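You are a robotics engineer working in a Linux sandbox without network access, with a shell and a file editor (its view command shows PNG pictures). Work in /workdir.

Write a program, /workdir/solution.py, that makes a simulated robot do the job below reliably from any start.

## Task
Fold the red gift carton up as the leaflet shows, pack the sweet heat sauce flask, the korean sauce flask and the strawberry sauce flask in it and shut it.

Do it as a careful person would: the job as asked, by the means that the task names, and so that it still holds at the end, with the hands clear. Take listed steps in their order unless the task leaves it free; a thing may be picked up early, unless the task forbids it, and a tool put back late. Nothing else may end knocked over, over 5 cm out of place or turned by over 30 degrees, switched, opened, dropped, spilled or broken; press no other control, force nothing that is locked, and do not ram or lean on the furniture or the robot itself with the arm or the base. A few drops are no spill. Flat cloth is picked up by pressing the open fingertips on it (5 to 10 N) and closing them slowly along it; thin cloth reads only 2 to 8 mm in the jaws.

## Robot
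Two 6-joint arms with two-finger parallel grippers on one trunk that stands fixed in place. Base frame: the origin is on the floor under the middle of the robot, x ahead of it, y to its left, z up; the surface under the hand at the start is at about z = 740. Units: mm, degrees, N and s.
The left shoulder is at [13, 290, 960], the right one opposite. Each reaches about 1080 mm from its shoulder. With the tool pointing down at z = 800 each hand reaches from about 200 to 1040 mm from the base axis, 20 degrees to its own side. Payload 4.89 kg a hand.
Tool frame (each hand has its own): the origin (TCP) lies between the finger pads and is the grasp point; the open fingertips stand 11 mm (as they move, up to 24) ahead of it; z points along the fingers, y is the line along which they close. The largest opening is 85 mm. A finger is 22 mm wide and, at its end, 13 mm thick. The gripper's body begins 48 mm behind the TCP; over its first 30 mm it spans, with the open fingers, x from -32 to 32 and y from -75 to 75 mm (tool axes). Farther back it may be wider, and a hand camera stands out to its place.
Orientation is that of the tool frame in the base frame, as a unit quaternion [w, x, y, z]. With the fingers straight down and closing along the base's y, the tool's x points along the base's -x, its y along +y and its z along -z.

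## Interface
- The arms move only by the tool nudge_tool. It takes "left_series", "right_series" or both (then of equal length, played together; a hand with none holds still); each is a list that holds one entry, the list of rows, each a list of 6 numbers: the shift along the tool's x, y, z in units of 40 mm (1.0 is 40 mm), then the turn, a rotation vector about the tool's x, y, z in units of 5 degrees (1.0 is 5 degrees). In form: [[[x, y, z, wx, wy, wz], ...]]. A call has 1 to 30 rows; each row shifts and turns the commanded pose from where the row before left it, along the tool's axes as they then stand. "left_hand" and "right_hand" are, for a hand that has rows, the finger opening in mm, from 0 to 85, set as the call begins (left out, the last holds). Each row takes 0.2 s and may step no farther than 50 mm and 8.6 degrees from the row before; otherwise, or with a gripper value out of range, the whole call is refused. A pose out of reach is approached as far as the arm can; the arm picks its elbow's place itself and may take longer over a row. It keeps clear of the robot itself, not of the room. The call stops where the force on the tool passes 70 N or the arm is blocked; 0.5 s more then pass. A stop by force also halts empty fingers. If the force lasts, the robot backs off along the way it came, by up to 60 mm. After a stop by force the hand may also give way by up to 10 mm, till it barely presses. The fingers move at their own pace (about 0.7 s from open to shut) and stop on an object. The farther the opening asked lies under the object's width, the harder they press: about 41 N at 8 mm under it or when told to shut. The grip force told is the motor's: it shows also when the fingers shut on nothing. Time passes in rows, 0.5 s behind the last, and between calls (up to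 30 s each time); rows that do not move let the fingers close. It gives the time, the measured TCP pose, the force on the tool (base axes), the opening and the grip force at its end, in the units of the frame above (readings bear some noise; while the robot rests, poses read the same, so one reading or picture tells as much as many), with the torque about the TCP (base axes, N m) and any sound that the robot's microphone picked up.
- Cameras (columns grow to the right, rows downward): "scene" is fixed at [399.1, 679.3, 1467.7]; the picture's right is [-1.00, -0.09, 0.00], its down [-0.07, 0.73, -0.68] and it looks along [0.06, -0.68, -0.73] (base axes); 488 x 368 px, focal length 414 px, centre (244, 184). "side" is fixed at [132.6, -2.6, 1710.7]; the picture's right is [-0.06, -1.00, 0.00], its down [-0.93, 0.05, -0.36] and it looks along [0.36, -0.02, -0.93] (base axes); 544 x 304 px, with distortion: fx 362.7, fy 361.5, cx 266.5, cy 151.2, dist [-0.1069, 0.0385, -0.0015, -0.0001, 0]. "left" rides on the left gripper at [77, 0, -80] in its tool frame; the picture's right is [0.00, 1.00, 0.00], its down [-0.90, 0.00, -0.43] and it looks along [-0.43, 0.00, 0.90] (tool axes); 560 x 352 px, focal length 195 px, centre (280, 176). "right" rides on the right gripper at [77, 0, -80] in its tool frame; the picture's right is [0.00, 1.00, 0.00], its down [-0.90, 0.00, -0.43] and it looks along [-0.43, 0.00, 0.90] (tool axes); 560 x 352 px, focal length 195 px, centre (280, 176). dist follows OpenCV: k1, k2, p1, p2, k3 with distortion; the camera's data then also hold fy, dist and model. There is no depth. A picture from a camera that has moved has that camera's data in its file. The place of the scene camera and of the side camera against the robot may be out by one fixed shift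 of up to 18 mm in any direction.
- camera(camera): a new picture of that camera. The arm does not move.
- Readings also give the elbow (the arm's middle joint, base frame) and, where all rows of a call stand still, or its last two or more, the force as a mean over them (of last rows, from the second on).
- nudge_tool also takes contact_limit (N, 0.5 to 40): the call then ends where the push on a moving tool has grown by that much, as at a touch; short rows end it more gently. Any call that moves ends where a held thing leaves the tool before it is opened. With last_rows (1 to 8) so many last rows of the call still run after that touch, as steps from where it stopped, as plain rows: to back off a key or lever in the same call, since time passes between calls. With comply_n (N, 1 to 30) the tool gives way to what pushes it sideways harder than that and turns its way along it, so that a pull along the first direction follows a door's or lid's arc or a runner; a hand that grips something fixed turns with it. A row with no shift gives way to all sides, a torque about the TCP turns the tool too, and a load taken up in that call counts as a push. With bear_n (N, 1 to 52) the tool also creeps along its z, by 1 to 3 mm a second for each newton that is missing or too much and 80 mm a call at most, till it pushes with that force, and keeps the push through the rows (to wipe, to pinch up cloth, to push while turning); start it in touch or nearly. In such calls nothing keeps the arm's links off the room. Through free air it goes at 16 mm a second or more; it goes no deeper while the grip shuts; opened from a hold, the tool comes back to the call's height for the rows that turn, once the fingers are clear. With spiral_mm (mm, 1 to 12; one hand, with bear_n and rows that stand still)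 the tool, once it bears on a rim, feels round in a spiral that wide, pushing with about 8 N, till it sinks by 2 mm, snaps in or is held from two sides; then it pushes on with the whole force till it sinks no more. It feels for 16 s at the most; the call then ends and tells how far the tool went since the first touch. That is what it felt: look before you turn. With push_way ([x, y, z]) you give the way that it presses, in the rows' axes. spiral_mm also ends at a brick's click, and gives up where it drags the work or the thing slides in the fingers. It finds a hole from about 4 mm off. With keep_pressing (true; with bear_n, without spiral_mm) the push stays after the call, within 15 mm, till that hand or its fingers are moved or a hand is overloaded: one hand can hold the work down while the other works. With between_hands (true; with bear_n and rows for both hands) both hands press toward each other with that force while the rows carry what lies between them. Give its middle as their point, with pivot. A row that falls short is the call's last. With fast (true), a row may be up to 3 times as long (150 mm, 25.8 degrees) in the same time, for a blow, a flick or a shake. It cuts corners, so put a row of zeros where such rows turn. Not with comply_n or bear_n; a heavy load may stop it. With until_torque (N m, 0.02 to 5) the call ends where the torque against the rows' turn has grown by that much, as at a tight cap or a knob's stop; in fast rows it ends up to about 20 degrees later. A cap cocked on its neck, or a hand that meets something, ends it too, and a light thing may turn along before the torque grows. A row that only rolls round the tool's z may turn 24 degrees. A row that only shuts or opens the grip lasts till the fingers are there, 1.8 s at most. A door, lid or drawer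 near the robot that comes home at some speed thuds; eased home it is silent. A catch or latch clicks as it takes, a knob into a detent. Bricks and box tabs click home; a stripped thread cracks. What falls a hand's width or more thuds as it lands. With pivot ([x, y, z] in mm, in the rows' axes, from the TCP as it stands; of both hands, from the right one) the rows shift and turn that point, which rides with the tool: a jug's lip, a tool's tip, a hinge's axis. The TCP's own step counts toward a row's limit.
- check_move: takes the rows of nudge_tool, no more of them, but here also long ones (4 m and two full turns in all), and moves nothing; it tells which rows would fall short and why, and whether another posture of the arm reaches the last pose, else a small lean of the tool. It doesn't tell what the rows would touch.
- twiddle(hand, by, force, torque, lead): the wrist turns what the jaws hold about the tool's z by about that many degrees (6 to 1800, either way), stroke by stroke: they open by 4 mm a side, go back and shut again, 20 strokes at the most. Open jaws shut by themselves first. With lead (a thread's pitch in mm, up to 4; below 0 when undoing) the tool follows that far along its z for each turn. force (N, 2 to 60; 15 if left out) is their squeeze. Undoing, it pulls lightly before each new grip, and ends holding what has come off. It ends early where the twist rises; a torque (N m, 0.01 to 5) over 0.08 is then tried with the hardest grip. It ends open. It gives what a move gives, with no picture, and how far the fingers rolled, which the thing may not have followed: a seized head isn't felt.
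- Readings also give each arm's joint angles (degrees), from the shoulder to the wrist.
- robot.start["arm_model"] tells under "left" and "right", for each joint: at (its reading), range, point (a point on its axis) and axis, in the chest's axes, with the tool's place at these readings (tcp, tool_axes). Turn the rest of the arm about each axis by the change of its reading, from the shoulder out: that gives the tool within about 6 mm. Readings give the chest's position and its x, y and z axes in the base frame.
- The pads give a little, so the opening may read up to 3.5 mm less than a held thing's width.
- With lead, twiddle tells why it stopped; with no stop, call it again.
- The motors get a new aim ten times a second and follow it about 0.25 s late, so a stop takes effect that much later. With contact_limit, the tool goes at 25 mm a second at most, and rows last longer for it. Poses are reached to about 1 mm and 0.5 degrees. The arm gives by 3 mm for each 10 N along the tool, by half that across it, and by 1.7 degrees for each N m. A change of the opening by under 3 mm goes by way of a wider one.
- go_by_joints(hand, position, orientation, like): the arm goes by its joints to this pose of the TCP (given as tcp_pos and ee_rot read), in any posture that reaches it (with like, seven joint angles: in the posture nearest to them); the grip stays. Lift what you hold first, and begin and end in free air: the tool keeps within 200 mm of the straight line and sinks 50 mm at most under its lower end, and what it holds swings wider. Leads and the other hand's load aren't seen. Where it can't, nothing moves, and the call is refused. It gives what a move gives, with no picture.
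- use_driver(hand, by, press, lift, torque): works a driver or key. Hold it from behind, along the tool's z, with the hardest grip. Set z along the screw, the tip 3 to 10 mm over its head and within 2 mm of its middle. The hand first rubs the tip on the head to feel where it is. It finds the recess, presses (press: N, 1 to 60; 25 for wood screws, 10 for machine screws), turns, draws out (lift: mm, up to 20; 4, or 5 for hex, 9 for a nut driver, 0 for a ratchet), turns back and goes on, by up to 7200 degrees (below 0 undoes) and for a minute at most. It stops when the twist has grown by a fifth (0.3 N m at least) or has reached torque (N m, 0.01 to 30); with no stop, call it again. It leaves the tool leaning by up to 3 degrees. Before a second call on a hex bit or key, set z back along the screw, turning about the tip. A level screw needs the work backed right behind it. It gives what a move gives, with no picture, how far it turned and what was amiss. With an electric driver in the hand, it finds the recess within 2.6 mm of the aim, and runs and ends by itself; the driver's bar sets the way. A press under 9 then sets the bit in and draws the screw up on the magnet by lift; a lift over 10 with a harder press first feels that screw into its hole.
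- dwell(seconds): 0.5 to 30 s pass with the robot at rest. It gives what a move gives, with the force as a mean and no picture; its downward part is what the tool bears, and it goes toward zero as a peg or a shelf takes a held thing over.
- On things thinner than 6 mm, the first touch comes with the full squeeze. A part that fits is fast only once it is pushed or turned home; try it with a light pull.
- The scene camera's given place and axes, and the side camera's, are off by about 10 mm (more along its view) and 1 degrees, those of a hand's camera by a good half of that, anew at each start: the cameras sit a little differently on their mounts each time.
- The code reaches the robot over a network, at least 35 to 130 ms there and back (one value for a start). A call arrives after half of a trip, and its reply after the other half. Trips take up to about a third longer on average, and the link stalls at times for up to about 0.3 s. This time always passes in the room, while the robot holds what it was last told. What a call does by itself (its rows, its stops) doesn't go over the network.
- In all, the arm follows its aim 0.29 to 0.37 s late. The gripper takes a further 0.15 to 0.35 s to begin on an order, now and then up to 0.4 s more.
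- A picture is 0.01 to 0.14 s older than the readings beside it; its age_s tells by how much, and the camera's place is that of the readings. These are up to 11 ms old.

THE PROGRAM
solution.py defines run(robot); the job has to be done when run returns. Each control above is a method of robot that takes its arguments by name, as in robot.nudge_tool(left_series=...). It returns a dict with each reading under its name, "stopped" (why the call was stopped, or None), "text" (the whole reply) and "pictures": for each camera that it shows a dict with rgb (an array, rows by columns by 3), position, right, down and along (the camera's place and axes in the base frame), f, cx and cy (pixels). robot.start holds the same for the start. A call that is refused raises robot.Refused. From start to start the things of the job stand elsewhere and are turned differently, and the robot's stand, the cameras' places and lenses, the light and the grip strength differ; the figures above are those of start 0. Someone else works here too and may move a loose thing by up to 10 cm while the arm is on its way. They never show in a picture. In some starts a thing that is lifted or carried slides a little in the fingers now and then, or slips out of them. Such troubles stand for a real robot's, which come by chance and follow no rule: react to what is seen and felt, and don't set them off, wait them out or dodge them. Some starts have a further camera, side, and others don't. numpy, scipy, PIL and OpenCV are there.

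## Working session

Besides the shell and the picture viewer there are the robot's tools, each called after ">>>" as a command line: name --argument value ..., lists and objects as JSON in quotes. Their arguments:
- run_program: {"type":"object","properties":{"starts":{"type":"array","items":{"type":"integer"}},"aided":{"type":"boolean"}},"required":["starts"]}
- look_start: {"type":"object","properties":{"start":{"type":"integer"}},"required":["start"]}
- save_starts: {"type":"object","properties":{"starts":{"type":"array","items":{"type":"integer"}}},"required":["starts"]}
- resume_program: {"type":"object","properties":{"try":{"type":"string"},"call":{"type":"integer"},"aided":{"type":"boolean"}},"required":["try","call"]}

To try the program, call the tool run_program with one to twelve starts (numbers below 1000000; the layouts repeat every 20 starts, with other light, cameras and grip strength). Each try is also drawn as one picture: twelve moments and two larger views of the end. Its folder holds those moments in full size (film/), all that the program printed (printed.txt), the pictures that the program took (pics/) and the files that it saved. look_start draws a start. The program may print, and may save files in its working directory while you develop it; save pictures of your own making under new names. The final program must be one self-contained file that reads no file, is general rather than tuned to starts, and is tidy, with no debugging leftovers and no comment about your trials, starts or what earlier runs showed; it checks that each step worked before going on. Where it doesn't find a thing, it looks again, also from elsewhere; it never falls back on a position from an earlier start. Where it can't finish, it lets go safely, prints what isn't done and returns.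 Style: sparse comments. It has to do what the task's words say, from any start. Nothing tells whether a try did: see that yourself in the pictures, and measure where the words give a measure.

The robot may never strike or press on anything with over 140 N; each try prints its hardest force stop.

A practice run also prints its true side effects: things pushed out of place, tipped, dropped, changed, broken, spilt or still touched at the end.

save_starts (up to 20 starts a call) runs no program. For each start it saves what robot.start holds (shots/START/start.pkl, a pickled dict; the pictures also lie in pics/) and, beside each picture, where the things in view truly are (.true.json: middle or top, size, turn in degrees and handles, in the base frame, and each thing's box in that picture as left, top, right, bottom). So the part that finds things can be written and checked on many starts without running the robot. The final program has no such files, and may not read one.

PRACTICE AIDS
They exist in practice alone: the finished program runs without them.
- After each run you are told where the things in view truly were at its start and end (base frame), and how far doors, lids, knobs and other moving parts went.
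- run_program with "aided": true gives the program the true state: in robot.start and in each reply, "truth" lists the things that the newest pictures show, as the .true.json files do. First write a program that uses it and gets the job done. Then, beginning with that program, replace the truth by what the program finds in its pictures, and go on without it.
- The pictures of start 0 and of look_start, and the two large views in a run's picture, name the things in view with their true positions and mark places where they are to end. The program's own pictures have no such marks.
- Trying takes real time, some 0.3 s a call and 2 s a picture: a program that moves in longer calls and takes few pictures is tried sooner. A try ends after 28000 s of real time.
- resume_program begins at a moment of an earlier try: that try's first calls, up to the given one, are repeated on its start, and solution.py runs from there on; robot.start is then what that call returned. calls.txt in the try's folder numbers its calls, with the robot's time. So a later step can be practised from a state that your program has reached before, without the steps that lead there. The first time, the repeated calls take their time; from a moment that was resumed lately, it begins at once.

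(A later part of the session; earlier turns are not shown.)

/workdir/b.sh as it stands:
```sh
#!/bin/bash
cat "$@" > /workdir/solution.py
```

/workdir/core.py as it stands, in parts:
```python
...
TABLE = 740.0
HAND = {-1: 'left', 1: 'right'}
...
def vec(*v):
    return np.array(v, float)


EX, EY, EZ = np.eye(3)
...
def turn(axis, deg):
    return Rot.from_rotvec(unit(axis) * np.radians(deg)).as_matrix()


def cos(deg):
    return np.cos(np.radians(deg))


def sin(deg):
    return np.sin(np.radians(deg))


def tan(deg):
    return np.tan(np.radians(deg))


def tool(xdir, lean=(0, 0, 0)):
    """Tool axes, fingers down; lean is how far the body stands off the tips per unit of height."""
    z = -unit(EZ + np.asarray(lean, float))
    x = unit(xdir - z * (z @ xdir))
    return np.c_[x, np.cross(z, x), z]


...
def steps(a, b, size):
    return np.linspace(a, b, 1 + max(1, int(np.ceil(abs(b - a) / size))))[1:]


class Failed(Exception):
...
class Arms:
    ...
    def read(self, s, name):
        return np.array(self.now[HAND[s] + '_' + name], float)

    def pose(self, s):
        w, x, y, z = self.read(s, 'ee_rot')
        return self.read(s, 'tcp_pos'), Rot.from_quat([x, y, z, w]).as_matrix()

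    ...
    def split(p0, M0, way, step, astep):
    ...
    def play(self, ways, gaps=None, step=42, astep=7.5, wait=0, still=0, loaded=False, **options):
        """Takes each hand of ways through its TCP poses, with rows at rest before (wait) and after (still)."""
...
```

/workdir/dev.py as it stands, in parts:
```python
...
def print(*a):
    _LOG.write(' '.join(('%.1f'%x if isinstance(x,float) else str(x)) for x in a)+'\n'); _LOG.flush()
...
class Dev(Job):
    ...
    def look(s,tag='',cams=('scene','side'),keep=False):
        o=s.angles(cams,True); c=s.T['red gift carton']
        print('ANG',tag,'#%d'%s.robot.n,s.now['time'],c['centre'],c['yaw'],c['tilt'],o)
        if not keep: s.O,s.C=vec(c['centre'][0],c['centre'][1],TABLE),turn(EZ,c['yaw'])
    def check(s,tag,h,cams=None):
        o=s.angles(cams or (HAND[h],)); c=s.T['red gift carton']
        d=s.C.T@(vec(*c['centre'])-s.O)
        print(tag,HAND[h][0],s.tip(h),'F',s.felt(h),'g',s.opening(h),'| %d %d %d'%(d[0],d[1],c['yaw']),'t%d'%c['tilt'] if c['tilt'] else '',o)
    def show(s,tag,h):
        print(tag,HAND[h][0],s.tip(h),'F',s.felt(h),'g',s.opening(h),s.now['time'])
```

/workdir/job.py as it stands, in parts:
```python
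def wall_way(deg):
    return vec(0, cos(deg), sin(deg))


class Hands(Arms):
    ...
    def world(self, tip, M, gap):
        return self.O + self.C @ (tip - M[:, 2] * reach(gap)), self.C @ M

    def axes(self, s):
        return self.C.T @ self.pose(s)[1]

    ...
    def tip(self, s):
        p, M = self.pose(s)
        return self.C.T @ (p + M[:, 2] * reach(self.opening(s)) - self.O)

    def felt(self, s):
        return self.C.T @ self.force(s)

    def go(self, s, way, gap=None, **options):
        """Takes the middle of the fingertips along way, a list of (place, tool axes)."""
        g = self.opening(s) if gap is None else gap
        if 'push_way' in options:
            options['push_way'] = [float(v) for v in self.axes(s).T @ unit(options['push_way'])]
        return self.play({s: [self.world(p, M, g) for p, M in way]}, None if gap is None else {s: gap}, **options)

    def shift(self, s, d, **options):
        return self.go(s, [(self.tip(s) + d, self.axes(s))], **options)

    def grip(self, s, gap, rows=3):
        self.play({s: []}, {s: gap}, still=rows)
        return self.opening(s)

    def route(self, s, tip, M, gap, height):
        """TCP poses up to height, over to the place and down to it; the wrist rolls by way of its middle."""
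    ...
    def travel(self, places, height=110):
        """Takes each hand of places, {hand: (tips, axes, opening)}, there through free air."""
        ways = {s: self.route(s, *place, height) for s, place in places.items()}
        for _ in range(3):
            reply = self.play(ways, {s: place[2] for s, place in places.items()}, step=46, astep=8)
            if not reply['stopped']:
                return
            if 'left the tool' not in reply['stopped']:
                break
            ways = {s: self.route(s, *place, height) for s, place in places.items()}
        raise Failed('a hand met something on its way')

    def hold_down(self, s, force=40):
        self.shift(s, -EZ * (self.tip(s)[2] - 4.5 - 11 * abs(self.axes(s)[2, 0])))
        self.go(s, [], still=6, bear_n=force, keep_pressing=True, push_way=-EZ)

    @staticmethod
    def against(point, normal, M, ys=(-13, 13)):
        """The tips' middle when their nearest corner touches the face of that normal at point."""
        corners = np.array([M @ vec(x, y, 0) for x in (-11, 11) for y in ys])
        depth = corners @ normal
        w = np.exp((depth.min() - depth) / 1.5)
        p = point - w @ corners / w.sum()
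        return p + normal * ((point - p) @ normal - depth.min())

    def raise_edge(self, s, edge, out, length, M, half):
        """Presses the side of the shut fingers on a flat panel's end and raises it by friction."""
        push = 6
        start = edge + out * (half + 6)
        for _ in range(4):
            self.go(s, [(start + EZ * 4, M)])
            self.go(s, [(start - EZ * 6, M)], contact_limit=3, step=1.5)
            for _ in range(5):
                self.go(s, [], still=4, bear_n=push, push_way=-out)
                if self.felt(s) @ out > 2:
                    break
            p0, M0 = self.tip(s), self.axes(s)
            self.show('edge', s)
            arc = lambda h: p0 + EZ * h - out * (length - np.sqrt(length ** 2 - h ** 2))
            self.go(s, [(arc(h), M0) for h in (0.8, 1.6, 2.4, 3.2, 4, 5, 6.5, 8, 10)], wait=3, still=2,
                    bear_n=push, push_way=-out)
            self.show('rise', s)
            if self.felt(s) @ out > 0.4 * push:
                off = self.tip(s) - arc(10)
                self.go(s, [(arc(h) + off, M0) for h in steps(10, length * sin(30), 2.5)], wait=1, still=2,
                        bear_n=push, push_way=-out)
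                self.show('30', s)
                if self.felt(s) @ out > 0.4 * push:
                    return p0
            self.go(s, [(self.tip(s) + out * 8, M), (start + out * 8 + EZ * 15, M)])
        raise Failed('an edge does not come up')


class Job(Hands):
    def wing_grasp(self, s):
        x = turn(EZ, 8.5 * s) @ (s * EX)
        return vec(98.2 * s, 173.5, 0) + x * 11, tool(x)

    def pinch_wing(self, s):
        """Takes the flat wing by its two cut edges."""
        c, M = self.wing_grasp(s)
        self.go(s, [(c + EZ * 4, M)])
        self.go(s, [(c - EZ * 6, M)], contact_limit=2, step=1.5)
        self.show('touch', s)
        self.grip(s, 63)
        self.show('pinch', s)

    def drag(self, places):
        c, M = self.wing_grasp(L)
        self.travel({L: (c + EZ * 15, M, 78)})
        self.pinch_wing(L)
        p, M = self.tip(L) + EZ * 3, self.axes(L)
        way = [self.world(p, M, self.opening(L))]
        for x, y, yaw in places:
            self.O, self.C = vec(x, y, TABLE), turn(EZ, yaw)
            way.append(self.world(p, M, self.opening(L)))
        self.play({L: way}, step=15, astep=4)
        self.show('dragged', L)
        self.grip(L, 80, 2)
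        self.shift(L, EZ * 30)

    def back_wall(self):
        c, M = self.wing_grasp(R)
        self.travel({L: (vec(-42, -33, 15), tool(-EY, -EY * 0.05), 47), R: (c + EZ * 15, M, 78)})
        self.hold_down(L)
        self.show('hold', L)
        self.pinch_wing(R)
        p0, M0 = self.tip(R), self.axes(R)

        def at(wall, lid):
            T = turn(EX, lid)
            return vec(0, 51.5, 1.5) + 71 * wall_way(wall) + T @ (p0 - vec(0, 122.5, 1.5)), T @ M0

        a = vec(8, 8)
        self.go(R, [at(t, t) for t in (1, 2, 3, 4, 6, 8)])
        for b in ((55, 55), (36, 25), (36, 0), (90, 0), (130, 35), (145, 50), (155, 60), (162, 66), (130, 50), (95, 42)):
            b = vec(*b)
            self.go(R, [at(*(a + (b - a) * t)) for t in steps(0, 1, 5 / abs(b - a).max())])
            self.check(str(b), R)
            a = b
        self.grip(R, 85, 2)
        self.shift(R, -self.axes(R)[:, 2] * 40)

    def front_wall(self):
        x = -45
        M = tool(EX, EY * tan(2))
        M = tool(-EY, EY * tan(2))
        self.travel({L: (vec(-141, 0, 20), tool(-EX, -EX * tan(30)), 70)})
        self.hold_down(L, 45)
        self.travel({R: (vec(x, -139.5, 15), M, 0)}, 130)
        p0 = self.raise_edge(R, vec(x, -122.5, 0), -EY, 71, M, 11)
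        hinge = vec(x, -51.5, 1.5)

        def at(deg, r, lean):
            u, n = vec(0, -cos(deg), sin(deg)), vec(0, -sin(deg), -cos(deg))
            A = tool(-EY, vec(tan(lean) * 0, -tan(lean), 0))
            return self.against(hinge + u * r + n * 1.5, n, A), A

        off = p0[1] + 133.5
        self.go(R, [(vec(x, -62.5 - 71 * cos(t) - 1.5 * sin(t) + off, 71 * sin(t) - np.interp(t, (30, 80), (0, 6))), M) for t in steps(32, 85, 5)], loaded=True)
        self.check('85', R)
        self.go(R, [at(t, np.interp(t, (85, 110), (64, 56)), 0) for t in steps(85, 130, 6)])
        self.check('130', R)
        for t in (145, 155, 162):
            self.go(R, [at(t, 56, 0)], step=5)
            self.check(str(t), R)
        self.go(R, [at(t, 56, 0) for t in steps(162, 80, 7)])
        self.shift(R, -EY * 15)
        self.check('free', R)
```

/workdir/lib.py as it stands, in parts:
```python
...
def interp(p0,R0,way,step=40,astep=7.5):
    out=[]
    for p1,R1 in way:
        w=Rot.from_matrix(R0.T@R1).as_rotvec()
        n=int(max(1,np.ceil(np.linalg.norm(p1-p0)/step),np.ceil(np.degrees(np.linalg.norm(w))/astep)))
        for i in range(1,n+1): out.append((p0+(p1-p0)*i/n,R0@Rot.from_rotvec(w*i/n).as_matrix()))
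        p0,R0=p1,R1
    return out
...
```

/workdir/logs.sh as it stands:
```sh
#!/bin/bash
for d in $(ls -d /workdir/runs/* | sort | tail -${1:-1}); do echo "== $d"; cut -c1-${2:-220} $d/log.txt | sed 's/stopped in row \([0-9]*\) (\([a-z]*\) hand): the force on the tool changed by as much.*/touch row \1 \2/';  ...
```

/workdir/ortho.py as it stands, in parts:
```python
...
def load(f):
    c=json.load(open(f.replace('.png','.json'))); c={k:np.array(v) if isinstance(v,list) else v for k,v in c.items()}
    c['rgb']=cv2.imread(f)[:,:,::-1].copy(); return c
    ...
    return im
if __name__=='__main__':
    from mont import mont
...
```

View /workdir/v/a.png

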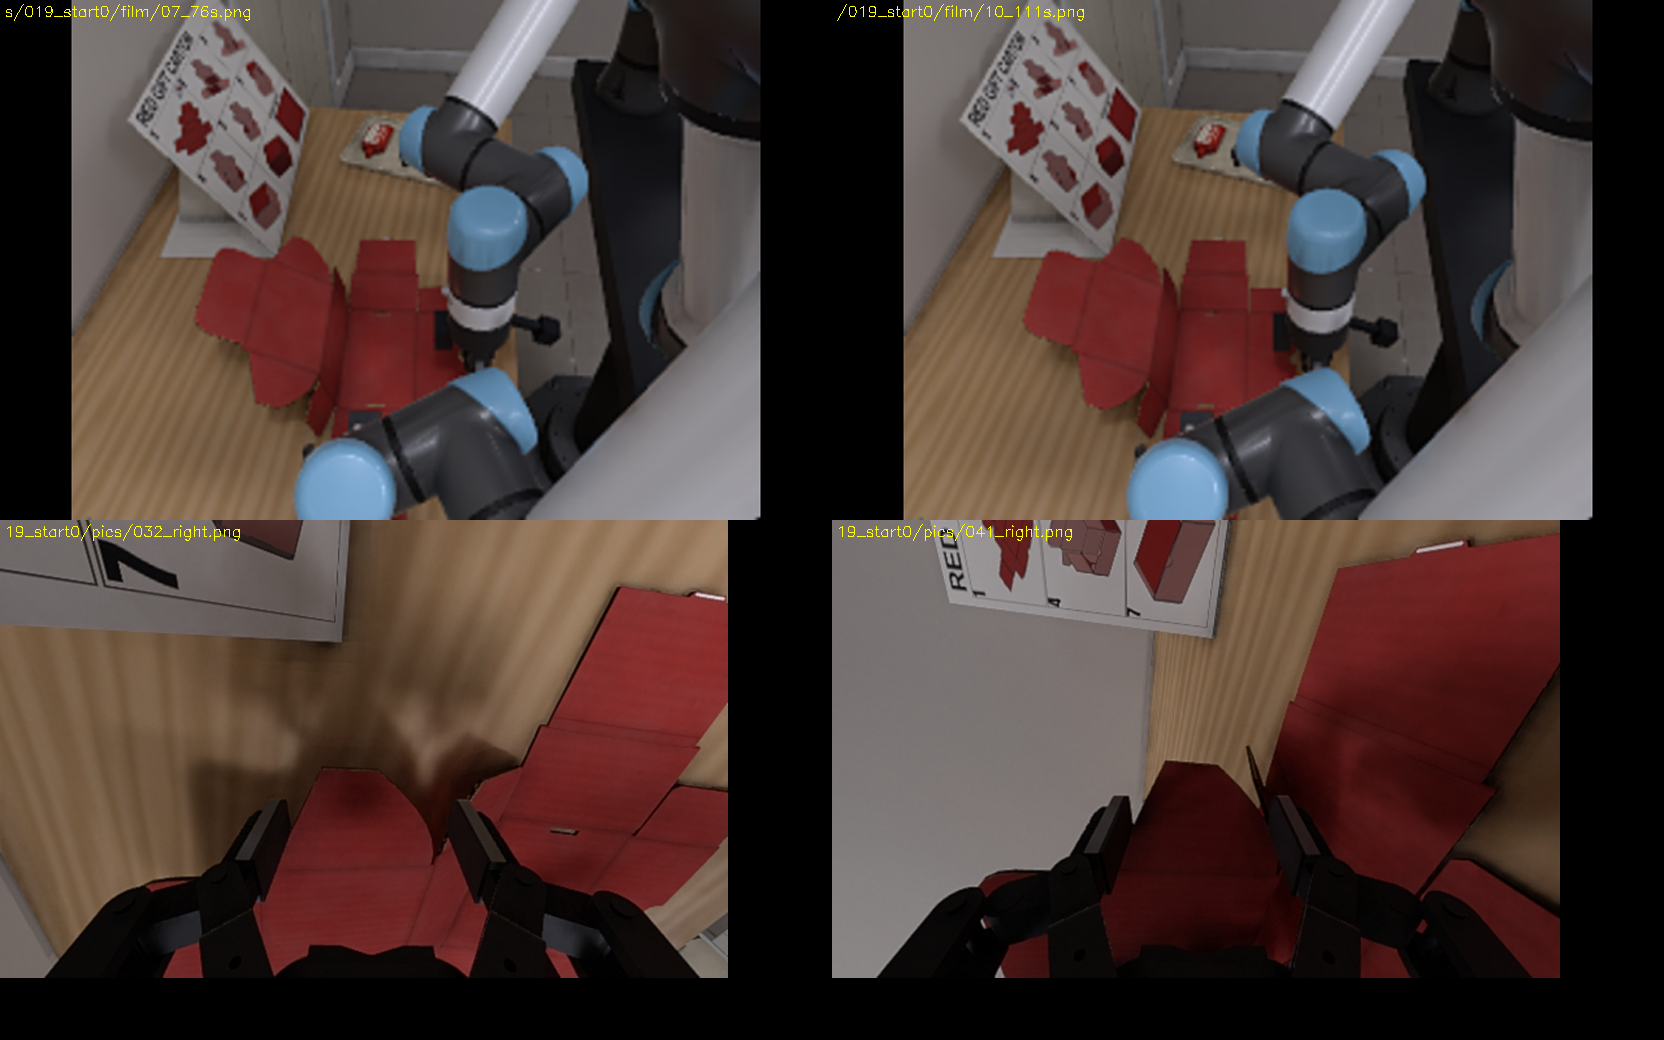

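```bash
cd /workdir && cat > m.py <<'EOF'

def run(robot):
    b=Dev(robot)
    M=tool(-EY,EY*tan(2)); x=-45
    b.travel({L:(vec(-141,0,20),tool(-EX,-EX*tan(30)),70)}); b.hold_down(L,45); b.show('hold',L)
    b.travel({R:(vec(-30,-100,15),tool(-EY),0)},130)
    b.go(R,[(vec(-30,-100,4),tool(-EY))]); b.go(R,[],still=5,bear_n=8,push_way=-EZ)
    for d in (-EX*5,-EX*5,EX*8,EX*5):
        b.shift(R,d,step=1.5,bear_n=8,push_way=-EZ); b.show('slide',R)
    b.shift(R,EZ*15)
    def trial(x,push):
        start=vec(x,-139.5,0)
        b.go(R,[(start+EZ*15,M),(start+EZ*4,M)]); b.go(R,[(start-EZ*6,M)],contact_limit=3,step=1.5)
        for _ in range(5):
            b.go(R,[],still=4,bear_n=push,push_way=EY)
            if b.felt(R)[1]<-2: break
        p0,M0=b.tip(R),b.axes(R); b.check('-- edge',R)
        arc=lambda h:p0+EZ*h+EY*(71-np.sqrt(71**2-h**2))
        k=dict(bear_n=push,push_way=EY)
        b.go(R,[(arc(h),M0) for h in(.8,1.6,2.4,3.2,4,5,6.5,8,10)],wait=3,still=1,**k); b.check('10',R); b.show('   ',L)
        h0=10
        for h1 in(14,18,22,28,36):
            off=b.tip(R)-arc(h0)
            b.go(R,[(arc(h)+off,M0) for h in steps(h0,h1,2)],**k); b.check(str(h1),R); h0=h1
            if b.felt(R)[1]>-1: break
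        b.show('   ',L)
        b.shift(R,-EY*25)
    trial(-45,6)
    b.travel({L:(vec(-40,25,15),tool(-EY,-EY*0),47),R:(vec(70,-150,30),M,0)}); b.hold_down(L,40); b.look(); b.show('hold',L)
    trial(50,8)
EOF
./b.sh core.py job.py dev.py m.py
```

```text
(no output)
```

>>> resume_program --try "019_start0" --call 40 --aided true

```text
start 0: the program ran to its end; ended at 116 s after 47 calls; force stops 0; side effects: gift box is still touched; picture: runs/020_start0/film.png
truly, at the start (base frame, mm): red gift carton middle [472.0, 132.0, 741.0], turned -77.0 degrees; sweet heat sauce flask middle [569.0, -274.0, 752.0], turned 79.0 degrees; red gift carton inside top [476.0, 133.0, 743.0], turned -77.0 degrees; korean sauce flask middle [490.0, -254.0, 752.0], turned 72.0 degrees; strawberry sauce flask middle [410.0, -234.0, 752.0], turned 78.0 degrees; gift carton leaflet middle [803.0, -158.0, 873.0], turned -85.0 degrees; red gift carton right back ear middle [578.0, 52.0, 741.0], turned to 0.0 degrees (shut 90.0, open 0.0); red gift carton back wall middle [557.0, 152.0, 741.0], turned to -0.0 degrees (shut 90.0, open 0.0); red gift carton right outer wall middle [499.0, 16.0, 741.0], turned to 0.0 degrees (shut 90.0, open 0.0); red gift carton right lid wing middle [661.0, 76.0, 741.0], turned to 0.0 degrees (shut 90.0, open 0.0); red gift carton lid middle [640.0, 171.0, 741.0], turned to -0.0 degrees (shut 90.0, open 0.0); cream flask tray middle [489.0, -257.0, 747.0], turned 76.0 degrees; red gift carton right wall top middle [507.0, -21.0, 741.0], turned to -0.0 degrees (shut 90.0, open 0.0); red gift carton left back ear middle [532.0, 252.0, 741.0], turned to 0.0 degrees (shut 90.0, open 0.0); red gift carton right inner wall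 middle [516.0, -58.0, 741.0], turned to -0.0 degrees (shut 90.0, open 0.0); red gift carton right front ear middle [412.0, 13.0, 741.0], turned to -0.0 degrees (shut 90.0, open 0.0)
truly, at the end (base frame, mm): red gift carton middle [499.0, 217.0, 741.0], turned -85.0 degrees; sweet heat sauce flask middle [569.0, -274.0, 752.0], turned 79.0 degrees; red gift carton inside top [503.0, 217.0, 743.0], turned -85.0 degrees; korean sauce flask middle [490.0, -254.0, 752.0], turned 72.0 degrees; strawberry sauce flask middle [410.0, -234.0, 752.0], turned 78.0 degrees; red gift carton back wall middle [557.0, 222.0, 777.0], turned to 79.8 degrees (shut 90.0, open 0.0); red gift carton left back ear middle [562.0, 320.0, 772.0], turned to -37.9 degrees (shut 90.0, open 0.0); red gift carton left outer wall middle [489.0, 335.0, 742.0], turned to 0.1 degrees (shut 90.0, open 0.0); red gift carton front wall middle [413.0, 209.0, 742.0], turned to 0.1 degrees (shut 90.0, open 0.0); red gift carton right front ear middle [423.0, 107.0, 742.0], turned to 0.4 degrees (shut 90.0, open 0.0); red gift carton lid middle [605.0, 226.0, 838.0], turned to -47.1 degrees (shut 90.0, open 0.0); red gift carton left wall top middle [486.0, 374.0, 742.0], turned to 1.1 degrees (shut 90.0, open 0.0); red gift carton left front ear middle [405.0, 312.0, 742.0], turned to 0.1 degrees (shut 90.0, open 0.0); red gift carton left lid wing middle [596.0, 323.0, 838.0], turned to 0.9 degrees (shut 90.0, open 0.0); red gift carton right back ear middle [579.0, 125.0, 772.0], turned to -38.3 degrees (shut 90.0, open 0.0); red gift carton right outer wall middle [509.0, 98.0, 742.0], turned to 0.0 degrees (shut 90.0, open 0.0)
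truly, parts that move: red gift carton right back ear turns from 90 (shut) to 0 (open) degrees: 0 at the start, -77.8 to 0.3 on the way, -38.3 at the end; red gift carton back wall turns from 90 (shut) to 0 (open) degrees: -0 at the start, -0 to 161.5 on the way, 79.8 at the end; red gift carton right outer wall turns from 90 (shut) to 0 (open) degrees: 0 at the start, 0 to 0.1 on the way, 0 at the end; red gift carton right lid wing turns from 90 (shut) to 0 (open) degrees: 0 at the start, -14.4 to 11.1 on the way, -0.9 at the end; red gift carton lid turns from 90 (shut) to 0 (open) degrees: -0 at the start, -92.5 to 8.5 on the way, -47.1 at the end; red gift carton right wall top turns from 90 (shut) to 0 (open) degrees: -0 at the start, -0 to -0 on the way, 0 at the end; red gift carton left back ear turns from 90 (shut) to 0 (open) degrees: 0 at the start, -77.8 to 0 on the way, -37.9 at the end; red gift carton right inner wall turns from 90 (shut) to 0 (open) degrees: -0 at the start, -0 to -0 on the way, 0 at the end
```

```bash
cd /workdir && ./logs.sh 1
```

```text
== /workdir/runs/020_start0
ANG start #3 53.8 [495.0, 216.0, 741.0] -86.0 0 bw=80 lbe=-38 rbe=-40
hold l [-142.7    0.9    7.1] F [ 6.4 -2.8 37. ] g 73.6 62.7
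slide r [-33.2 -99.    2.6] F [ 4.7 -0.3  8.5] g 0.1 72.0
slide r [-38.5 -98.7   2.8] F [ 3.2 -0.2  6.8] g 0.1 73.6
slide r [-33.9 -99.4   2.7] F [-4.3  0.1  8.9] g 0.1 75.5
slide r [-28.9 -99.7   2.7] F [-4.7  0.1  7.6] g 0.1 77.1
-- edge r [ -47.  -133.2    0.2] F [-0.1 -6.2  2.6] g 0.1 | 0 0 -86  lwt=2 l=-47
10 r [ -46.6 -132.     9.1] F [-1.1 -4.9 -1.2] g 0.1 | 0 1 -86  fw=7
    l [-143.2    1.5    7.1] F [ 4.8 -2.9 45.8] g 73.6 88.2
14 r [ -46.7 -131.4   13. ] F [-0.  -5.  -1.7] g 0.1 | 0 1 -86  fw=10
18 r [ -46.8 -130.2   16.3] F [-0.4 -5.8 -0.5] g 0.1 | 0 2 -85  fw=12
22 r [ -47.1 -126.7   21.8] F [ 0.2  0.6 -0.6] g 0.1 | 0 2 -85  fw=0
    l [-143.2    1.8    7. ] F [ 5.2 -2.9 45.4] g 73.6 92.2
   STOP stopped in row 3 (left hand): the held thing left the tool; the commanded pose is now the measured one
ANG  #34 102.2 [497.0, 217.0, 741.0] -86.0 0 bw=80 lbe=-38 l=-47 rbe=-38
hold l [-37.1  21.3   2.3] F [-0.9 -6.9 29.9] g 49.7 102.2
-- edge r [  52.1 -132.1    0.1] F [ 0.8 -3.8  1.4] g 0.1 | 0 0 -85  
10 r [  52.3 -130.5    8.6] F [ 3.9 -8.2 -1.8] g 0.1 | 0 1 -85  fw=7
    l [-37.6  22.7   2.2] F [-0.9 -6.1 39. ] g 49.7 110.6
14 r [  51.9 -129.9   12.2] F [ 2.2 -7.1 -0.3] g 0.1 | 0 1 -85  fw=10
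18 r [  52.  -129.1   16.2] F [ 0.1 -5.8 -0.3] g 0.1 | 0 1 -85  fw=12
22 r [  52.2 -125.3   21.3] F [0.8 0.2 0.3] g 0.1 | 0 1 -85  fw=0
    l [-37.6  23.2   2.1] F [-1.7 -3.8 38.1] g 49.7 114.5
```

```bash
cd /workdir
grep -n "def drag" -A32 e7.py | cut -c1-190
```

```text
31:def drag(b):
32-    P={s:vec(s*(127+12+4),-s*(52.5+12+4),0) for s in HAND}
33-    M={R:tool(-EY),L:tool(-EX)}
34-    b.play({s:[b.world(P[s]+EZ*100,M[s],0),b.world(P[s]+EZ*15,M[s],0)] for s in HAND},{L:0,R:0})
35-    b.play({s:[b.world(P[s]+EZ*4,M[s],0)] for s in HAND})
36-    b.play({s:[] for s in HAND},still=5,bear_n=3); b.show('on',L); b.show('on',R)
37-    O0,C0=b.O,b.C; y0=np.degrees(np.arctan2(C0[1,0],C0[0,0])); O1=vec(460,330,TABLE)
38-    for f0,f1 in((0,.5),(.5,1)):
39-        W={s:[] for s in HAND}
40-        for f in steps(f0,f1,.05):
41-            b.O=O0+(O1-O0)*f; b.C=turn(EZ,y0+(-90-y0)*f)
42-            for s in HAND: W[s].append(b.world(P[s],M[s],0))
43-        b.play(W,bear_n=3,still=2); b.show('moved',L); b.show('moved',R)
44-    b.play({s:[b.world(P[s]+EZ*100,M[s],0)] for s in HAND}); b.look('end',('left',))
45-def run(robot):
46-  v=variant(robot); b=Dev(robot)
47-  try:
48-    if v<0: return drag(b)
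49-    walls(b,*[(172,2.5),(160,2),(166,3)][v])
50-  except Failed as e: print('FAILED',e)
```

```bash
cd /workdir && python3 - <<'EOF'
s=open('job.py').read()
i=s.index('    @staticmethod\n    def against')
head=s[:i]
open('hands.py','w').write(head+'''    @staticmethod
    def behind(hinge, u, n, length, r, M):
        """The shut tips' middle when they bear, r from its hinge, on a panel that runs along u and faces n."""
        corners = np.array([M @ vec(x, y, 0) for x in (-11, 11) for y in (-13, 13)])
        depth = corners @ n
        w = np.exp((depth.min() - depth) / 2)
        corner = w @ corners / w.sum()
        up = -M[:, 2]
        clear = max(0, -(length - r) * (up @ n) / (up @ u)) if up @ u > 0.3 else 0
        return hinge + u * (r - corner @ u) + n * (1.5 + clear - depth.min())

    def raise_edge(self, s, edge, out, length, M, half, angle):
        """Presses the shut fingers on a flat panel's cut end and swings it up by friction."""
        push = 13
        start = edge + out * (half + 6)
        for _ in range(4):
            self.go(s, [(start + EZ * 4, M)])
            self.go(s, [(start - EZ * 6, M)], contact_limit=3, step=1.5)
            for _ in range(5):
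                self.go(s, [], still=4, bear_n=push, push_way=-out)
                if self.felt(s) @ out > 4:
                    break
            self.show('edge', s)
            way = lambda deg: out * cos(deg) + EZ * sin(deg)
            a = 0
            for part in ((0.6, 1.3, 2, 3, 4, 5.5, 7, 9, 11, 13, 15, 17, 20), steps(20, 45, 3), steps(45, angle, 3)):
                p, A = self.tip(s) - length * way(a), self.axes(s)
                along = way((a + part[-1]) / 2)
                self.go(s, [(p + length * way(t), A) for t in part], wait=3 if a == 0 else 0, bear_n=push, push_way=-along)
                a = part[-1]
                self.check('rise %d' % a, s)
                if self.felt(s) @ along < 3:
                    break
            self.go(s, [(self.tip(s) + out * 6 + EZ * 4, M), (start + out * 8 + EZ * self.tip(s)[2], M)])
            if a == angle:
                return
        raise Failed('an edge does not come up')
''')
open('job.py','w').write('''

class Job(Hands):
    def drag(self, x, y, yaw):
        """Slides the blank by pressing on it with both hands."""
        O, yaw0 = self.O, np.degrees(np.arctan2(self.C[1, 0], self.C[0, 0]))
        spot = vec(125, 0, 0) if yaw0 + yaw < -125 else vec(100, -85, 0)
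        M = tool(-EX)
        self.travel({s: (s * spot + EZ * 15, self.C.T @ M, 0) for s in HAND})
        self.play({s: [self.world(s * spot + EZ * 4.5, self.C.T @ M, 0)] for s in HAND})
        self.play({s: [] for s in HAND}, still=5, bear_n=15)
        held = {s: self.C.T @ (self.pose(s)[0] - O) for s in HAND}
        far = np.linalg.norm(vec(x, y, TABLE) - O) + abs(yaw - yaw0) * 2.2
        ways = {s: [] for s in HAND}
        for t in steps(0, 1, 5 / far):
            self.O, self.C = O + (vec(x, y, TABLE) - O) * t, turn(EZ, yaw0 + (yaw - yaw0) * t)
            for s in HAND:
                ways[s].append((self.O + self.C @ held[s], self.pose(s)[1]))
        self.play(ways, loaded=True)
        self.show('dragged', L), self.show('dragged', R)
        self.play({s: [(self.pose(s)[0] + EZ * 40, M)] for s in HAND}, loaded=True)

    def hold_side(self, s):
        self.travel({s: (vec(141 * s, 0, 20), tool(s * EX, s * EX * tan(30)), 70)}, 130)
        self.hold_down(s, 45)

    def front_wall(self):
        x = -40
        M = tool(-EY, EY * tan(1))
        self.travel({L: (vec(x, 36, 15), tool(EY), 47), R: (vec(x, -139.5, 15), M, 0)})
        self.hold_down(L, 45)
        self.raise_edge(R, vec(x, -122.5, 0), -EY, 71, M, 11, 70)

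        def at(deg):
            A = tool(-EY, vec(np.interp(deg, (60, 110), (0, 0.4)), -np.interp(deg, (60, 120, 170), (0.45, 0.15, 0.1)), 0))
            hinge = vec(np.interp(deg, (40, 110), (40, 58)), -51.5, 1.5)
            return self.behind(hinge, vec(0, -cos(deg), sin(deg)), vec(0, -sin(deg), -cos(deg)), 71, 56, A), A

        p, A = at(22)
        self.go(R, [(p - EY * 20 + EZ * 30, A), (p - EY * 20, A)] + [at(t) for t in steps(22, 130, 8)])
        self.check('130', R)
        a = 130
        for b in (145, 155, 163, 170):
            self.go(R, [at(t) for t in steps(a, b, 4)])
            self.check(str(b), R)
            a = b
        self.go(R, [at(t) for t in steps(a, 80, 7)])
        self.shift(R, -EY * 15)
        self.check('free', R)

    def back_wall(self):
        x = turn(EZ, -8.5) @ -EX
        c, M = vec(-98.2, 173.5, 0) + x * 11, tool(x)
        self.shift(L, EZ * 30)
        self.travel({L: (c + EZ * 15, M, 78), R: (vec(40, 5, 15), tool(EX, EX * 0.2), 47)})
        self.hold_down(R)
        self.go(L, [(c + EZ * 4, M)])
        self.go(L, [(c - EZ * 6, M)], contact_limit=2, step=1.5)
        self.grip(L, 64)
        self.show('pinch', L)
        p0, M0 = self.tip(L), self.axes(L)
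        root = vec(0, 51.5, 1.5)
        self.go(L, [(root + turn(EX, t) @ (p0 - root), turn(EX, t) @ M0) for t in (1, 2, 3, 4, 6, *steps(4, 76, 4), 70, 63, 56, 49, 42)])
        self.check('raised', L)
        self.grip(L, 85, 2)
        self.shift(L, -self.axes(L)[:, 2] * 40)
        self.check('free', L)

    def back_over(self):
        self.shift(R, EZ * 30)
        self.hold_side(R)

        def at(wall, lid, back=0):
            T = turn(EX, lid)
            z = vec(cos(35), -sin(35), 0)
            M = np.c_[np.cross(EZ, z), EZ, z]
            return vec(0, 51.5, 1.5) + 71 * wall_way(wall) + T @ (vec(-98, 46, 0) - z * back), T @ M

        self.travel({L: (*at(35, 35, 60), 60)}, 150)
        self.go(L, [at(35, 35)])
        self.check('before', L)
        self.grip(L, 0)
        self.check('pinch', L)
        a = vec(35, 35)
        for b in ((70, 65), (100, 45), (130, 50), (145, 63), (155, 73), (163, 81), (170, 88), (130, 60), (90, 42)):
            b = vec(*b)
            self.go(L, [at(*(a + (b - a) * t)) for t in steps(0, 1, 5 / abs(b - a).max())])
            self.check(str(b), L)
            a = b
        self.grip(L, 50, 2)
        self.go(L, [at(*a, 60)])

    def ears(self, s):
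        for f in (-1, 1):
            hinge = vec(80 * s, 51.5 * f, 14)

            def at(deg):
                u, n = vec(s * cos(deg), -f * sin(deg), 0), vec(s * sin(deg), f * cos(deg), 0)
                out = np.interp(deg, (10, 60, 100, 160), (0.95, 0.45, 0.3, 0.05))
                A = tool(-s * EX, s * EX * out - f * EY * np.interp(deg, (110, 165), (0, 0.35)))
                return self.behind(hinge, u, n, 0, 28, A) + EZ * 7 * out, A

            p, A = at(10)
            first = vec(104 * s, 115 * f, p[2])
            self.travel({s: (first + s * EX * 45, A, 0)})
            self.go(s, [(first, A), (vec(108 * s, 75 * f, p[2]), A)], step=15)
            a = 10
            for b in (60, 120, 168, 85):
                self.go(s, [at(t) for t in steps(a, b, 11)], step=10)
                self.check('ear %d' % b, s)
                a = b
            self.shift(s, s * EX * 15)
            self.check('free', s)
''')
EOF
cat > m.py <<'EOF'

def run(robot):
  b=Dev(robot)
  try:
    b.drag(490,230,-90); b.look('dragged')
    b.front_wall(); b.look('front')
    b.back_wall(); b.look('back')
    b.back_over(); b.look('over')
    b.ears(L); b.look('left ears')
  except Failed as e: print('FAILED',e)
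EOF
echo 'cat core.py hands.py job.py dev.py m.py > solution.py' > b.sh; ./b.sh; python3 -c "import solution" && rm -f log.txt
```

```text
(no output)
```

>>> run_program --starts '[0]' --aided true

```text
start 0: the program ran to its end; ended at 16 s after 10 calls; force stops 0; side effects: none; picture: runs/021_start0/film.png
truly, at the start (base frame, mm): red gift carton middle [472.0, 132.0, 741.0], turned -77.0 degrees; sweet heat sauce flask middle [569.0, -274.0, 752.0], turned 79.0 degrees; red gift carton inside top [476.0, 133.0, 743.0], turned -77.0 degrees; korean sauce flask middle [490.0, -254.0, 752.0], turned 72.0 degrees; strawberry sauce flask middle [410.0, -234.0, 752.0], turned 78.0 degrees; gift carton leaflet middle [803.0, -158.0, 873.0], turned -85.0 degrees; red gift carton right back ear middle [578.0, 52.0, 741.0], turned to 0.0 degrees (shut 90.0, open 0.0); red gift carton back wall middle [557.0, 152.0, 741.0], turned to -0.0 degrees (shut 90.0, open 0.0); red gift carton right outer wall middle [499.0, 16.0, 741.0], turned to 0.0 degrees (shut 90.0, open 0.0); red gift carton right lid wing middle [661.0, 76.0, 741.0], turned to 0.0 degrees (shut 90.0, open 0.0); red gift carton lid middle [640.0, 171.0, 741.0], turned to -0.0 degrees (shut 90.0, open 0.0); cream flask tray middle [489.0, -257.0, 747.0], turned 76.0 degrees; red gift carton right wall top middle [507.0, -21.0, 741.0], turned to -0.0 degrees (shut 90.0, open 0.0); red gift carton left back ear middle [532.0, 252.0, 741.0], turned to 0.0 degrees (shut 90.0, open 0.0); red gift carton right inner wall middle [516.0, -58.0, 741.0], turned to -0.0 degrees (shut 90.0, open 0.0); red gift carton right front ear middle [412.0, 13.0, 741.0], turned to -0.0 degrees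 (shut 90.0, open 0.0)
truly, at the end (base frame, mm): red gift carton middle [489.0, 213.0, 742.0], turned -87.0 degrees; sweet heat sauce flask middle [569.0, -274.0, 752.0], turned 79.0 degrees; red gift carton inside top [493.0, 214.0, 743.0], turned -87.0 degrees; korean sauce flask middle [490.0, -254.0, 752.0], turned 72.0 degrees; strawberry sauce flask middle [410.0, -234.0, 752.0], turned 78.0 degrees; red gift carton left outer wall middle [483.0, 332.0, 742.0], turned to -0.0 degrees (shut 90.0, open 0.0); red gift carton left wall top middle [481.0, 371.0, 742.0], turned to 0.7 degrees (shut 90.0, open 0.0); red gift carton front wall middle [403.0, 209.0, 742.0], turned to 0.1 degrees (shut 90.0, open 0.0); red gift carton left inner wall middle [479.0, 409.0, 742.0], turned to -0.0 degrees (shut 90.0, open 0.0); red gift carton left back ear middle [569.0, 320.0, 742.0], turned to 0.0 degrees (shut 90.0, open 0.0); red gift carton left front ear middle [399.0, 312.0, 742.0], turned to 0.1 degrees (shut 90.0, open 0.0); red gift carton right front ear middle [409.0, 106.0, 742.0], turned to 0.1 degrees (shut 90.0, open 0.0); red gift carton back wall middle [576.0, 218.0, 742.0], turned to -0.0 degrees (shut 90.0, open 0.0); red gift carton left lid wing middle [656.0, 320.0, 742.0], turned to 0.0 degrees (shut 90.0, open 0.0); red gift carton right outer wall middle [495.0, 94.0, 742.0], turned to -0.0 degrees (shut 90.0, open 0.0); red gift carton lid middle [661.0, 222.0, 741.0], turned to 0.0 degrees (shut 90.0, open 0.0)
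truly, parts that move: red gift carton right back ear turns from 90 (shut) to 0 (open) degrees: 0 at the start, 0 to 0.1 on the way, 0.1 at the end; red gift carton back wall turns from 90 (shut) to 0 (open) degrees: -0 at the start, -0 to -0 on the way, -0 at the end; red gift carton right outer wall turns from 90 (shut) to 0 (open) degrees: 0 at the start, 0 to 0 on the way, -0 at the end; red gift carton right lid wing turns from 90 (shut) to 0 (open) degrees: 0 at the start, 0 to 0 on the way, 0 at the end; red gift carton lid turns from 90 (shut) to 0 (open) degrees: -0 at the start, -0 to -0 on the way, 0 at the end; red gift carton right wall top turns from 90 (shut) to 0 (open) degrees: -0 at the start, -0 to 1.2 on the way, 1.1 at the end; red gift carton left back ear turns from 90 (shut) to 0 (open) degrees: 0 at the start, 0 to 0 on the way, 0 at the end; red gift carton right inner wall turns from 90 (shut) to 0 (open) degrees: -0 at the start, -0.1 to -0 on the way, -0.1 at the end
```

```bash
cd /workdir && ./logs.sh 1; python3 - <<'EOF'
import pickle,json
s=pickle.load(open('shots/0/start.pkl','rb'))
m=s['arm_model']
for k in m: print(k,json.dumps(m[k])[:1100])
EOF
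```

```text
== /workdir/runs/021_start0
ANG start #2 0.0 [472.0, 132.0, 741.0] -77.0 0 
dragged l [-122.9   -3.2    2.5] F [ 4.6 -3.4 14.1] g 0.0 12.2
dragged r [126.3   2.9   2.4] F [ 7.6  2.2 15.5] g 0.0 12.2
ANG dragged #9 13.2 [489.0, 213.0, 742.0] -87.0 0 
   TXT right hand out of reach, approached as far as the arm can: row 7 (row 7: the arm would meet the other arm; short by 16.0 mm and 0.0 degrees)
FAILED a hand cannot reach its place
left {"at": [20.12, 11.65, 0.0, 87.36, 99.01, 89.99, 20.12], "range": [[-170.0, 170.0], [-95.0, 112.0], [0.0, 0.0], [2.0, 164.0], [-66.0, 273.0], [-170.0, 170.0], [-175.0, 175.0]], "point": [[60.0, 420.0, 0.0], [12.5, 290.4, 0.0], [12.5, 290.4, 0.0], [138.2, 383.9, 416.2], [501.7, 250.7, 354.9], [458.0, 131.5, 354.9], [551.9, 97.1, 254.8]], "axis": [[0.0, 0.0, -1.0], [0.344, 0.939, 0.0], [0.0, 0.0, 0.0], [0.344, 0.939, 0.0], [-0.344, -0.939, 0.0], [0.939, -0.344, -0.0001], [0.0002, 0.0002, 1.0]], "slides": [false, false, false, false, false, false, false], "tcp": [551.9, 97.0, 112.8], "tool_axes": [[-1.0, -0.0001, 0.0002], [-0.0001, 1.0, -0.0002], [-0.0002, -0.0002, -1.0]]}
right {"at": [-0.35, 10.64, 0.0, 89.74, 100.37, 90.0, -0.36], "range": [[-170.0, 170.0], [-95.0, 112.0], [0.0, 0.0], [2.0, 164.0], [-66.0, 273.0], [-170.0, 170.0], [-175.0, 175.0]], "point": [[60.0, -420.0, 0.0], [60.9, -282.0, 0.0], [60.9, -282.0, 0.0], [138.5, -413.5, 417.7], [524.1, -415.9, 347.1], [524.9, -288.9, 347.1], [624.9, -289.5, 247.1]], "axis": [[0.0, 0.0, 1.0], [0.0062, 1.0, 0.0], [0.0, 0.0, 0.0], [0.0062, 1.0, 0.0], [-0.0062, -1.0, 0.0], [-1.0, 0.0062, 0.0], [0.0, 0.0, -1.0]], "slides": [false, false, false, false, false, false, false], "tcp": [624.9, -289.5, 105.1], "tool_axes": [[-1.0, -0.0001, 0.0], [-0.0001, 1.0, 0.0], [0.0, 0.0, -1.0]]}
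```

```bash
cd /workdir && cat > kin.py <<'EOF'
import numpy as np
def ik(s,p,M):
    """joint angles and capsules of arm s for a TCP pose"""
    m=np.array([1,s,1.]); B=np.array([60,-420,959.8])
    p=p*m; z=M[:,2]*m; x=M[:,0]*m; y=M[:,1]*m
    W=p-242*z-B; h=np.hypot(*W[:2])
    q1=np.arctan2(W[1],W[0])-np.arcsin(min(1,132/h))
    r=np.array([np.cos(q1),np.sin(q1),0]); t=np.array([-r[1],r[0],0]); e=np.array([0,0,1.])
    d=-np.cross(t,z); q6=np.degrees(np.arccos(z@t)); d/=np.linalg.norm(d)
    w2=W-100*d; w1=w2-127*t; a,b=w1@r,w1[2]; D=np.hypot(a,b)
    c=(D*D-425**2-392**2)/(2*425*392); q4=np.arccos(np.clip(c,-1,1))
    q2=np.arctan2(a,b)-np.arctan2(392*np.sin(q4),425+392*np.cos(q4))
    el=425*(np.sin(q2)*r+np.cos(q2)*e)
    q5=np.degrees(q2+q4-np.arctan2(-d[2],d@r)); q7=np.degrees(np.arctan2(np.cross(-d,x)@z,-d@x))
    T=p-B
    C=dict(base=(-200*e,20*e,62),sh=(38*t,158*t,60),upper=(138*t,138*t+el,50),elbow=(el+27*t,el+147*t,55),fore=(el+6*t,w1,38),
      w1=(w1-20*t,w1+120*t,40),w2=(w2-10*d,w2+110*d,40),w3=(W-20*z,W+90*z,40),body=(T-140*z,T-85*z,40),
      knuck=(T-55*z-38*y,T-55*z+38*y,22),cam=(T-96*z+78*x,T-96*z+78*x,24),box=(T-98*z-35*x,T-98*z-35*x,22))
    C={k:((u+B)*m,(v+B)*m,rr) for k,(u,v,rr) in C.items()}
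    return dict(q=np.r_[np.degrees([q1,q2,q4]),q5,q6,q7],D=D,h=h,C=C)
def seg(a,b,c,d):
    u,v,w=b-a,d-c,a-c; A,Bb,Cc,D,E=u@u+1e-9,u@v,v@v+1e-9,u@w,v@w
    s=np.clip((Bb*E-Cc*D)/(A*Cc-Bb*Bb+1e-9),0,1); t=np.clip((Bb*s+E)/Cc,0,1); s=np.clip((Bb*t-D)/A,0,1)
    return np.linalg.norm(w+s*u-t*v)
FAR=('fore','w1','w2','w3','body','knuck','cam','box')
def apart(A,B):
    return min((seg(*A['C'][i][:2],*B['C'][j][:2])-A['C'][i][2]-B['C'][j][2],i+'-'+j) for i in FAR+('elbow',) for j in FAR+('elbow',))
def own(A):
    return min((seg(*A['C'][i][:2],*A['C'][j][:2])-A['C'][i][2]-A['C'][j][2],i+'-'+j) for i in FAR[1:] for j in('base','sh','upper')+(('fore',) if i not in('w1','w2') else()))
def low(A):
    return min((min(A['C'][i][0][2],A['C'][i][1][2])-A['C'][i][2]-740,i) for i in FAR)
EOF
cat > dry.py <<'EOF'
import numpy as np,sys,kin
exec(''.join(open(f).read() for f in('core.py','hands.py','job.py')))
class Dry(Job):
    def __init__(s,x,y,yaw):
        s.O,s.C=vec(x,y,TABLE),turn(EZ,yaw); s.gap={L:85.,R:85.}; s.f=np.zeros(3); s.now={}
        s.P={h:(vec(x,y-h*170,900),tool(-EX)) for h in HAND}; s.K={h:kin.ik(h,*s.P[h]) for h in HAND}; s.reset()
    def reset(s): s.w={}
    def pose(s,h): return s.P[h]
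    def opening(s,h): return s.gap[h]
    def force(s,h): return s.f
    def check(s,*a,**k): pass
    def play(s,ways,gaps=None,step=42,astep=7.5,wait=0,still=0,loaded=False,**o):
        s.gap.update(gaps or {})
        ps={h:s.split(*s.P[h],ways[h] or [s.P[h]],42,7.5) for h in ways}; n=max(map(len,ps.values()))
        if 'push_way' in o: s.f=-s.P[list(ways)[0]][1]@vec(*o['push_way'])*o['bear_n']
        for i in range(n):
            for h in ways:
                s.P[h]=ps[h][min(i,len(ps[h])-1)]; old=s.K[h]['q']; k=s.K[h]=kin.ik(h,*s.P[h]); t=HAND[h][0]
                at=s.C.T@(s.P[h][0]-s.O)
                s.note('reach',817-k['D'],t,at); s.note('own',kin.own(k)[0],t+kin.own(k)[1],at); s.note('low',kin.low(k)[0],t+kin.low(k)[1],at)
                s.note('q7',175-abs(k['q'][5]),t,at); s.note('sing',90-abs(k['q'][4]-90),t,at); s.note('near',k['h'],t,at)
                s.note('jump',-abs(k['q']-old).max(),t,at)
            s.note('arms',*kin.apart(s.K[L],s.K[R]),at)
        return dict(stopped=None,text='')
    def note(s,k,v,t,at):
        if k not in s.w or v<s.w[k][0]: s.w[k]=(v,t,at)
    def report(s,tag,all=False):
        lim=dict(reach=25,own=40,low=25,q7=10,sing=25,near=270,arms=40,jump=-25)
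        print('  %-10s'%tag,'  '.join('%s %d %s@%d,%d,%d'%(k,v,t,*at) for k,(v,t,at) in s.w.items() if all or v<lim[k])); s.reset()
if __name__=='__main__':
    steps_=sys.argv[1].split(';')
    for P in eval(sys.argv[2]):
        print(P); b=Dry(*P)
        for st in steps_: eval('b.'+st); b.report(st[:10])
EOF
python3 - <<'EOF'
import kin,numpy as np
M=np.diag([-1,1,-1.])
print(kin.ik(-1,np.array([552.1,96.9,1072.7]),M)['q'],kin.ik(1,np.array([625,-289.5,1065.1]),M)['q'])
EOF
python3 dry.py 'front_wall();back_wall();back_over();ears(L)' '[(489,213,-87),(560,130,-80),(480,370,-80)]'
```

```text
[20.33045047 11.7444627  87.2378355  98.9822982  90.         20.33045047] [ -0.15215953  10.71329423  89.61666365 100.32995788  90.
  -0.15215953]
(489, 213, -87)
  front_wall q7 2 l@-39,35,129  arms -59 w2-w3@-39,-92,84
  back_wall( q7 2 l@-39,35,56
  back_over( 
  ears(L)    
(560, 130, -80)
  front_wall arms -33 w2-w3@-39,-92,84
  back_wall( 
  back_over( 
  ears(L)    
(480, 370, -80)
  front_wall q7 -4 l@-45,35,131  jump -353 l@-45,35,131  arms -59 w2-w3@-39,-92,84
  back_wall( own 33 lw3-upper@-109,75,122  q7 -4 l@-45,47,129  near 245 l@-109,75,122  jump -353 l@-51,59,129
  back_over( 
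  ears(L)    
```

```bash
cd /workdir && python3 - <<'EOF'
s=open('job.py').read()
s=s.replace('''    def hold_side(self, s):
        self.travel({s: (vec(141 * s, 0, 20), tool(s * EX, s * EX * tan(30)), 70)}, 130)
        self.hold_down(s, 45)
''','''    @staticmethod
    def over(s, x, gap, lean, y=0):
        return vec(s * x, y, 20), tool(s * EX, s * EX * tan(lean)), gap

    def hold_side(self, s, height=130):
        self.travel({s: self.over(s, 141, 70, 30)}, height)
        self.hold_down(s, 45)
''')
s=s.replace('''        self.travel({L: (vec(x, 36, 15), tool(EY), 47), R: (vec(x, -139.5, 15), M, 0)})
''','''        self.travel({L: self.over(L, 33, 60, 30)})
        self.travel({R: (vec(x, -139.5, 15), M, 0)})
''')
s=s.replace('''M, 11, 70)
''','''M, 11, 70)
        self.hold_side(L, 10)
''')
s=s.replace('''            A = tool(-EY, vec(np.interp(deg, (60, 110), (0, 0.4)), -np.interp(deg, (60, 120, 170), (0.45, 0.15, 0.1)), 0))
            hinge = vec(np.interp(deg, (40, 110), (40, 58)), -51.5, 1.5)
''','''            A = tool(-EY, vec(0.2, -np.interp(deg, (60, 120, 170), (0.45, 0.15, 0.1)), 0))
            hinge = vec(-28, -51.5, 1.5)
''')
s=s.replace("R: (vec(40, 5, 15), tool(EX, EX * 0.2), 47)})","R: self.over(R, 30, 30, 25, -2)})")
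s=s.replace("        self.shift(L, EZ * 30)\n","").replace("        self.shift(R, EZ * 30)\n        self.hold_side(R)","        self.hold_side(R, 20)")
open('job.py','w').write(s)
s=open('hands.py').read()
s=s.replace('''            reply = self.play(ways, {s: place[2] for s, place in places.items()}, step=46, astep=8)
''','''            reply = self.play(ways, {s: place[2] for s, place in places.items()}, step=46, astep=8)
''').replace('''        ways = {s: self.route(s, *place, height) for s, place in places.items()}
        for _ in range(3):
''','''        for _ in range(3):
            ways = {s: self.route(s, *place, height) for s, place in places.items()}
''').replace('''                break
            ways = {s: self.route(s, *place, height) for s, place in places.items()}
''','''                break
''')
open('hands.py','w').write(s)
EOF
python3 dry.py 'front_wall();back_wall();back_over();ears(L)' '[(489,213,-87),(560,130,-80),(480,370,-80)]'; ./b.sh; sed -i "s/    b.drag(490,230,-90); b.look('dragged')//" m.py; ./b.sh
```

```text
(489, 213, -87)
  front_wall arms 21 w2-w2@-40,-139,18
  back_wall( 
  back_over( 
  ears(L)    
(560, 130, -80)
  front_wall arms 33 body-knuck@-39,-92,84
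  back_wall( 
  back_over( 
  ears(L)    
(480, 370, -80)
  front_wall arms -2 w2-w2@-39,-138,21
  back_wall( own 33 lw3-upper@-109,75,122  near 245 l@-109,75,122
  back_over( 
  ears(L)    
```

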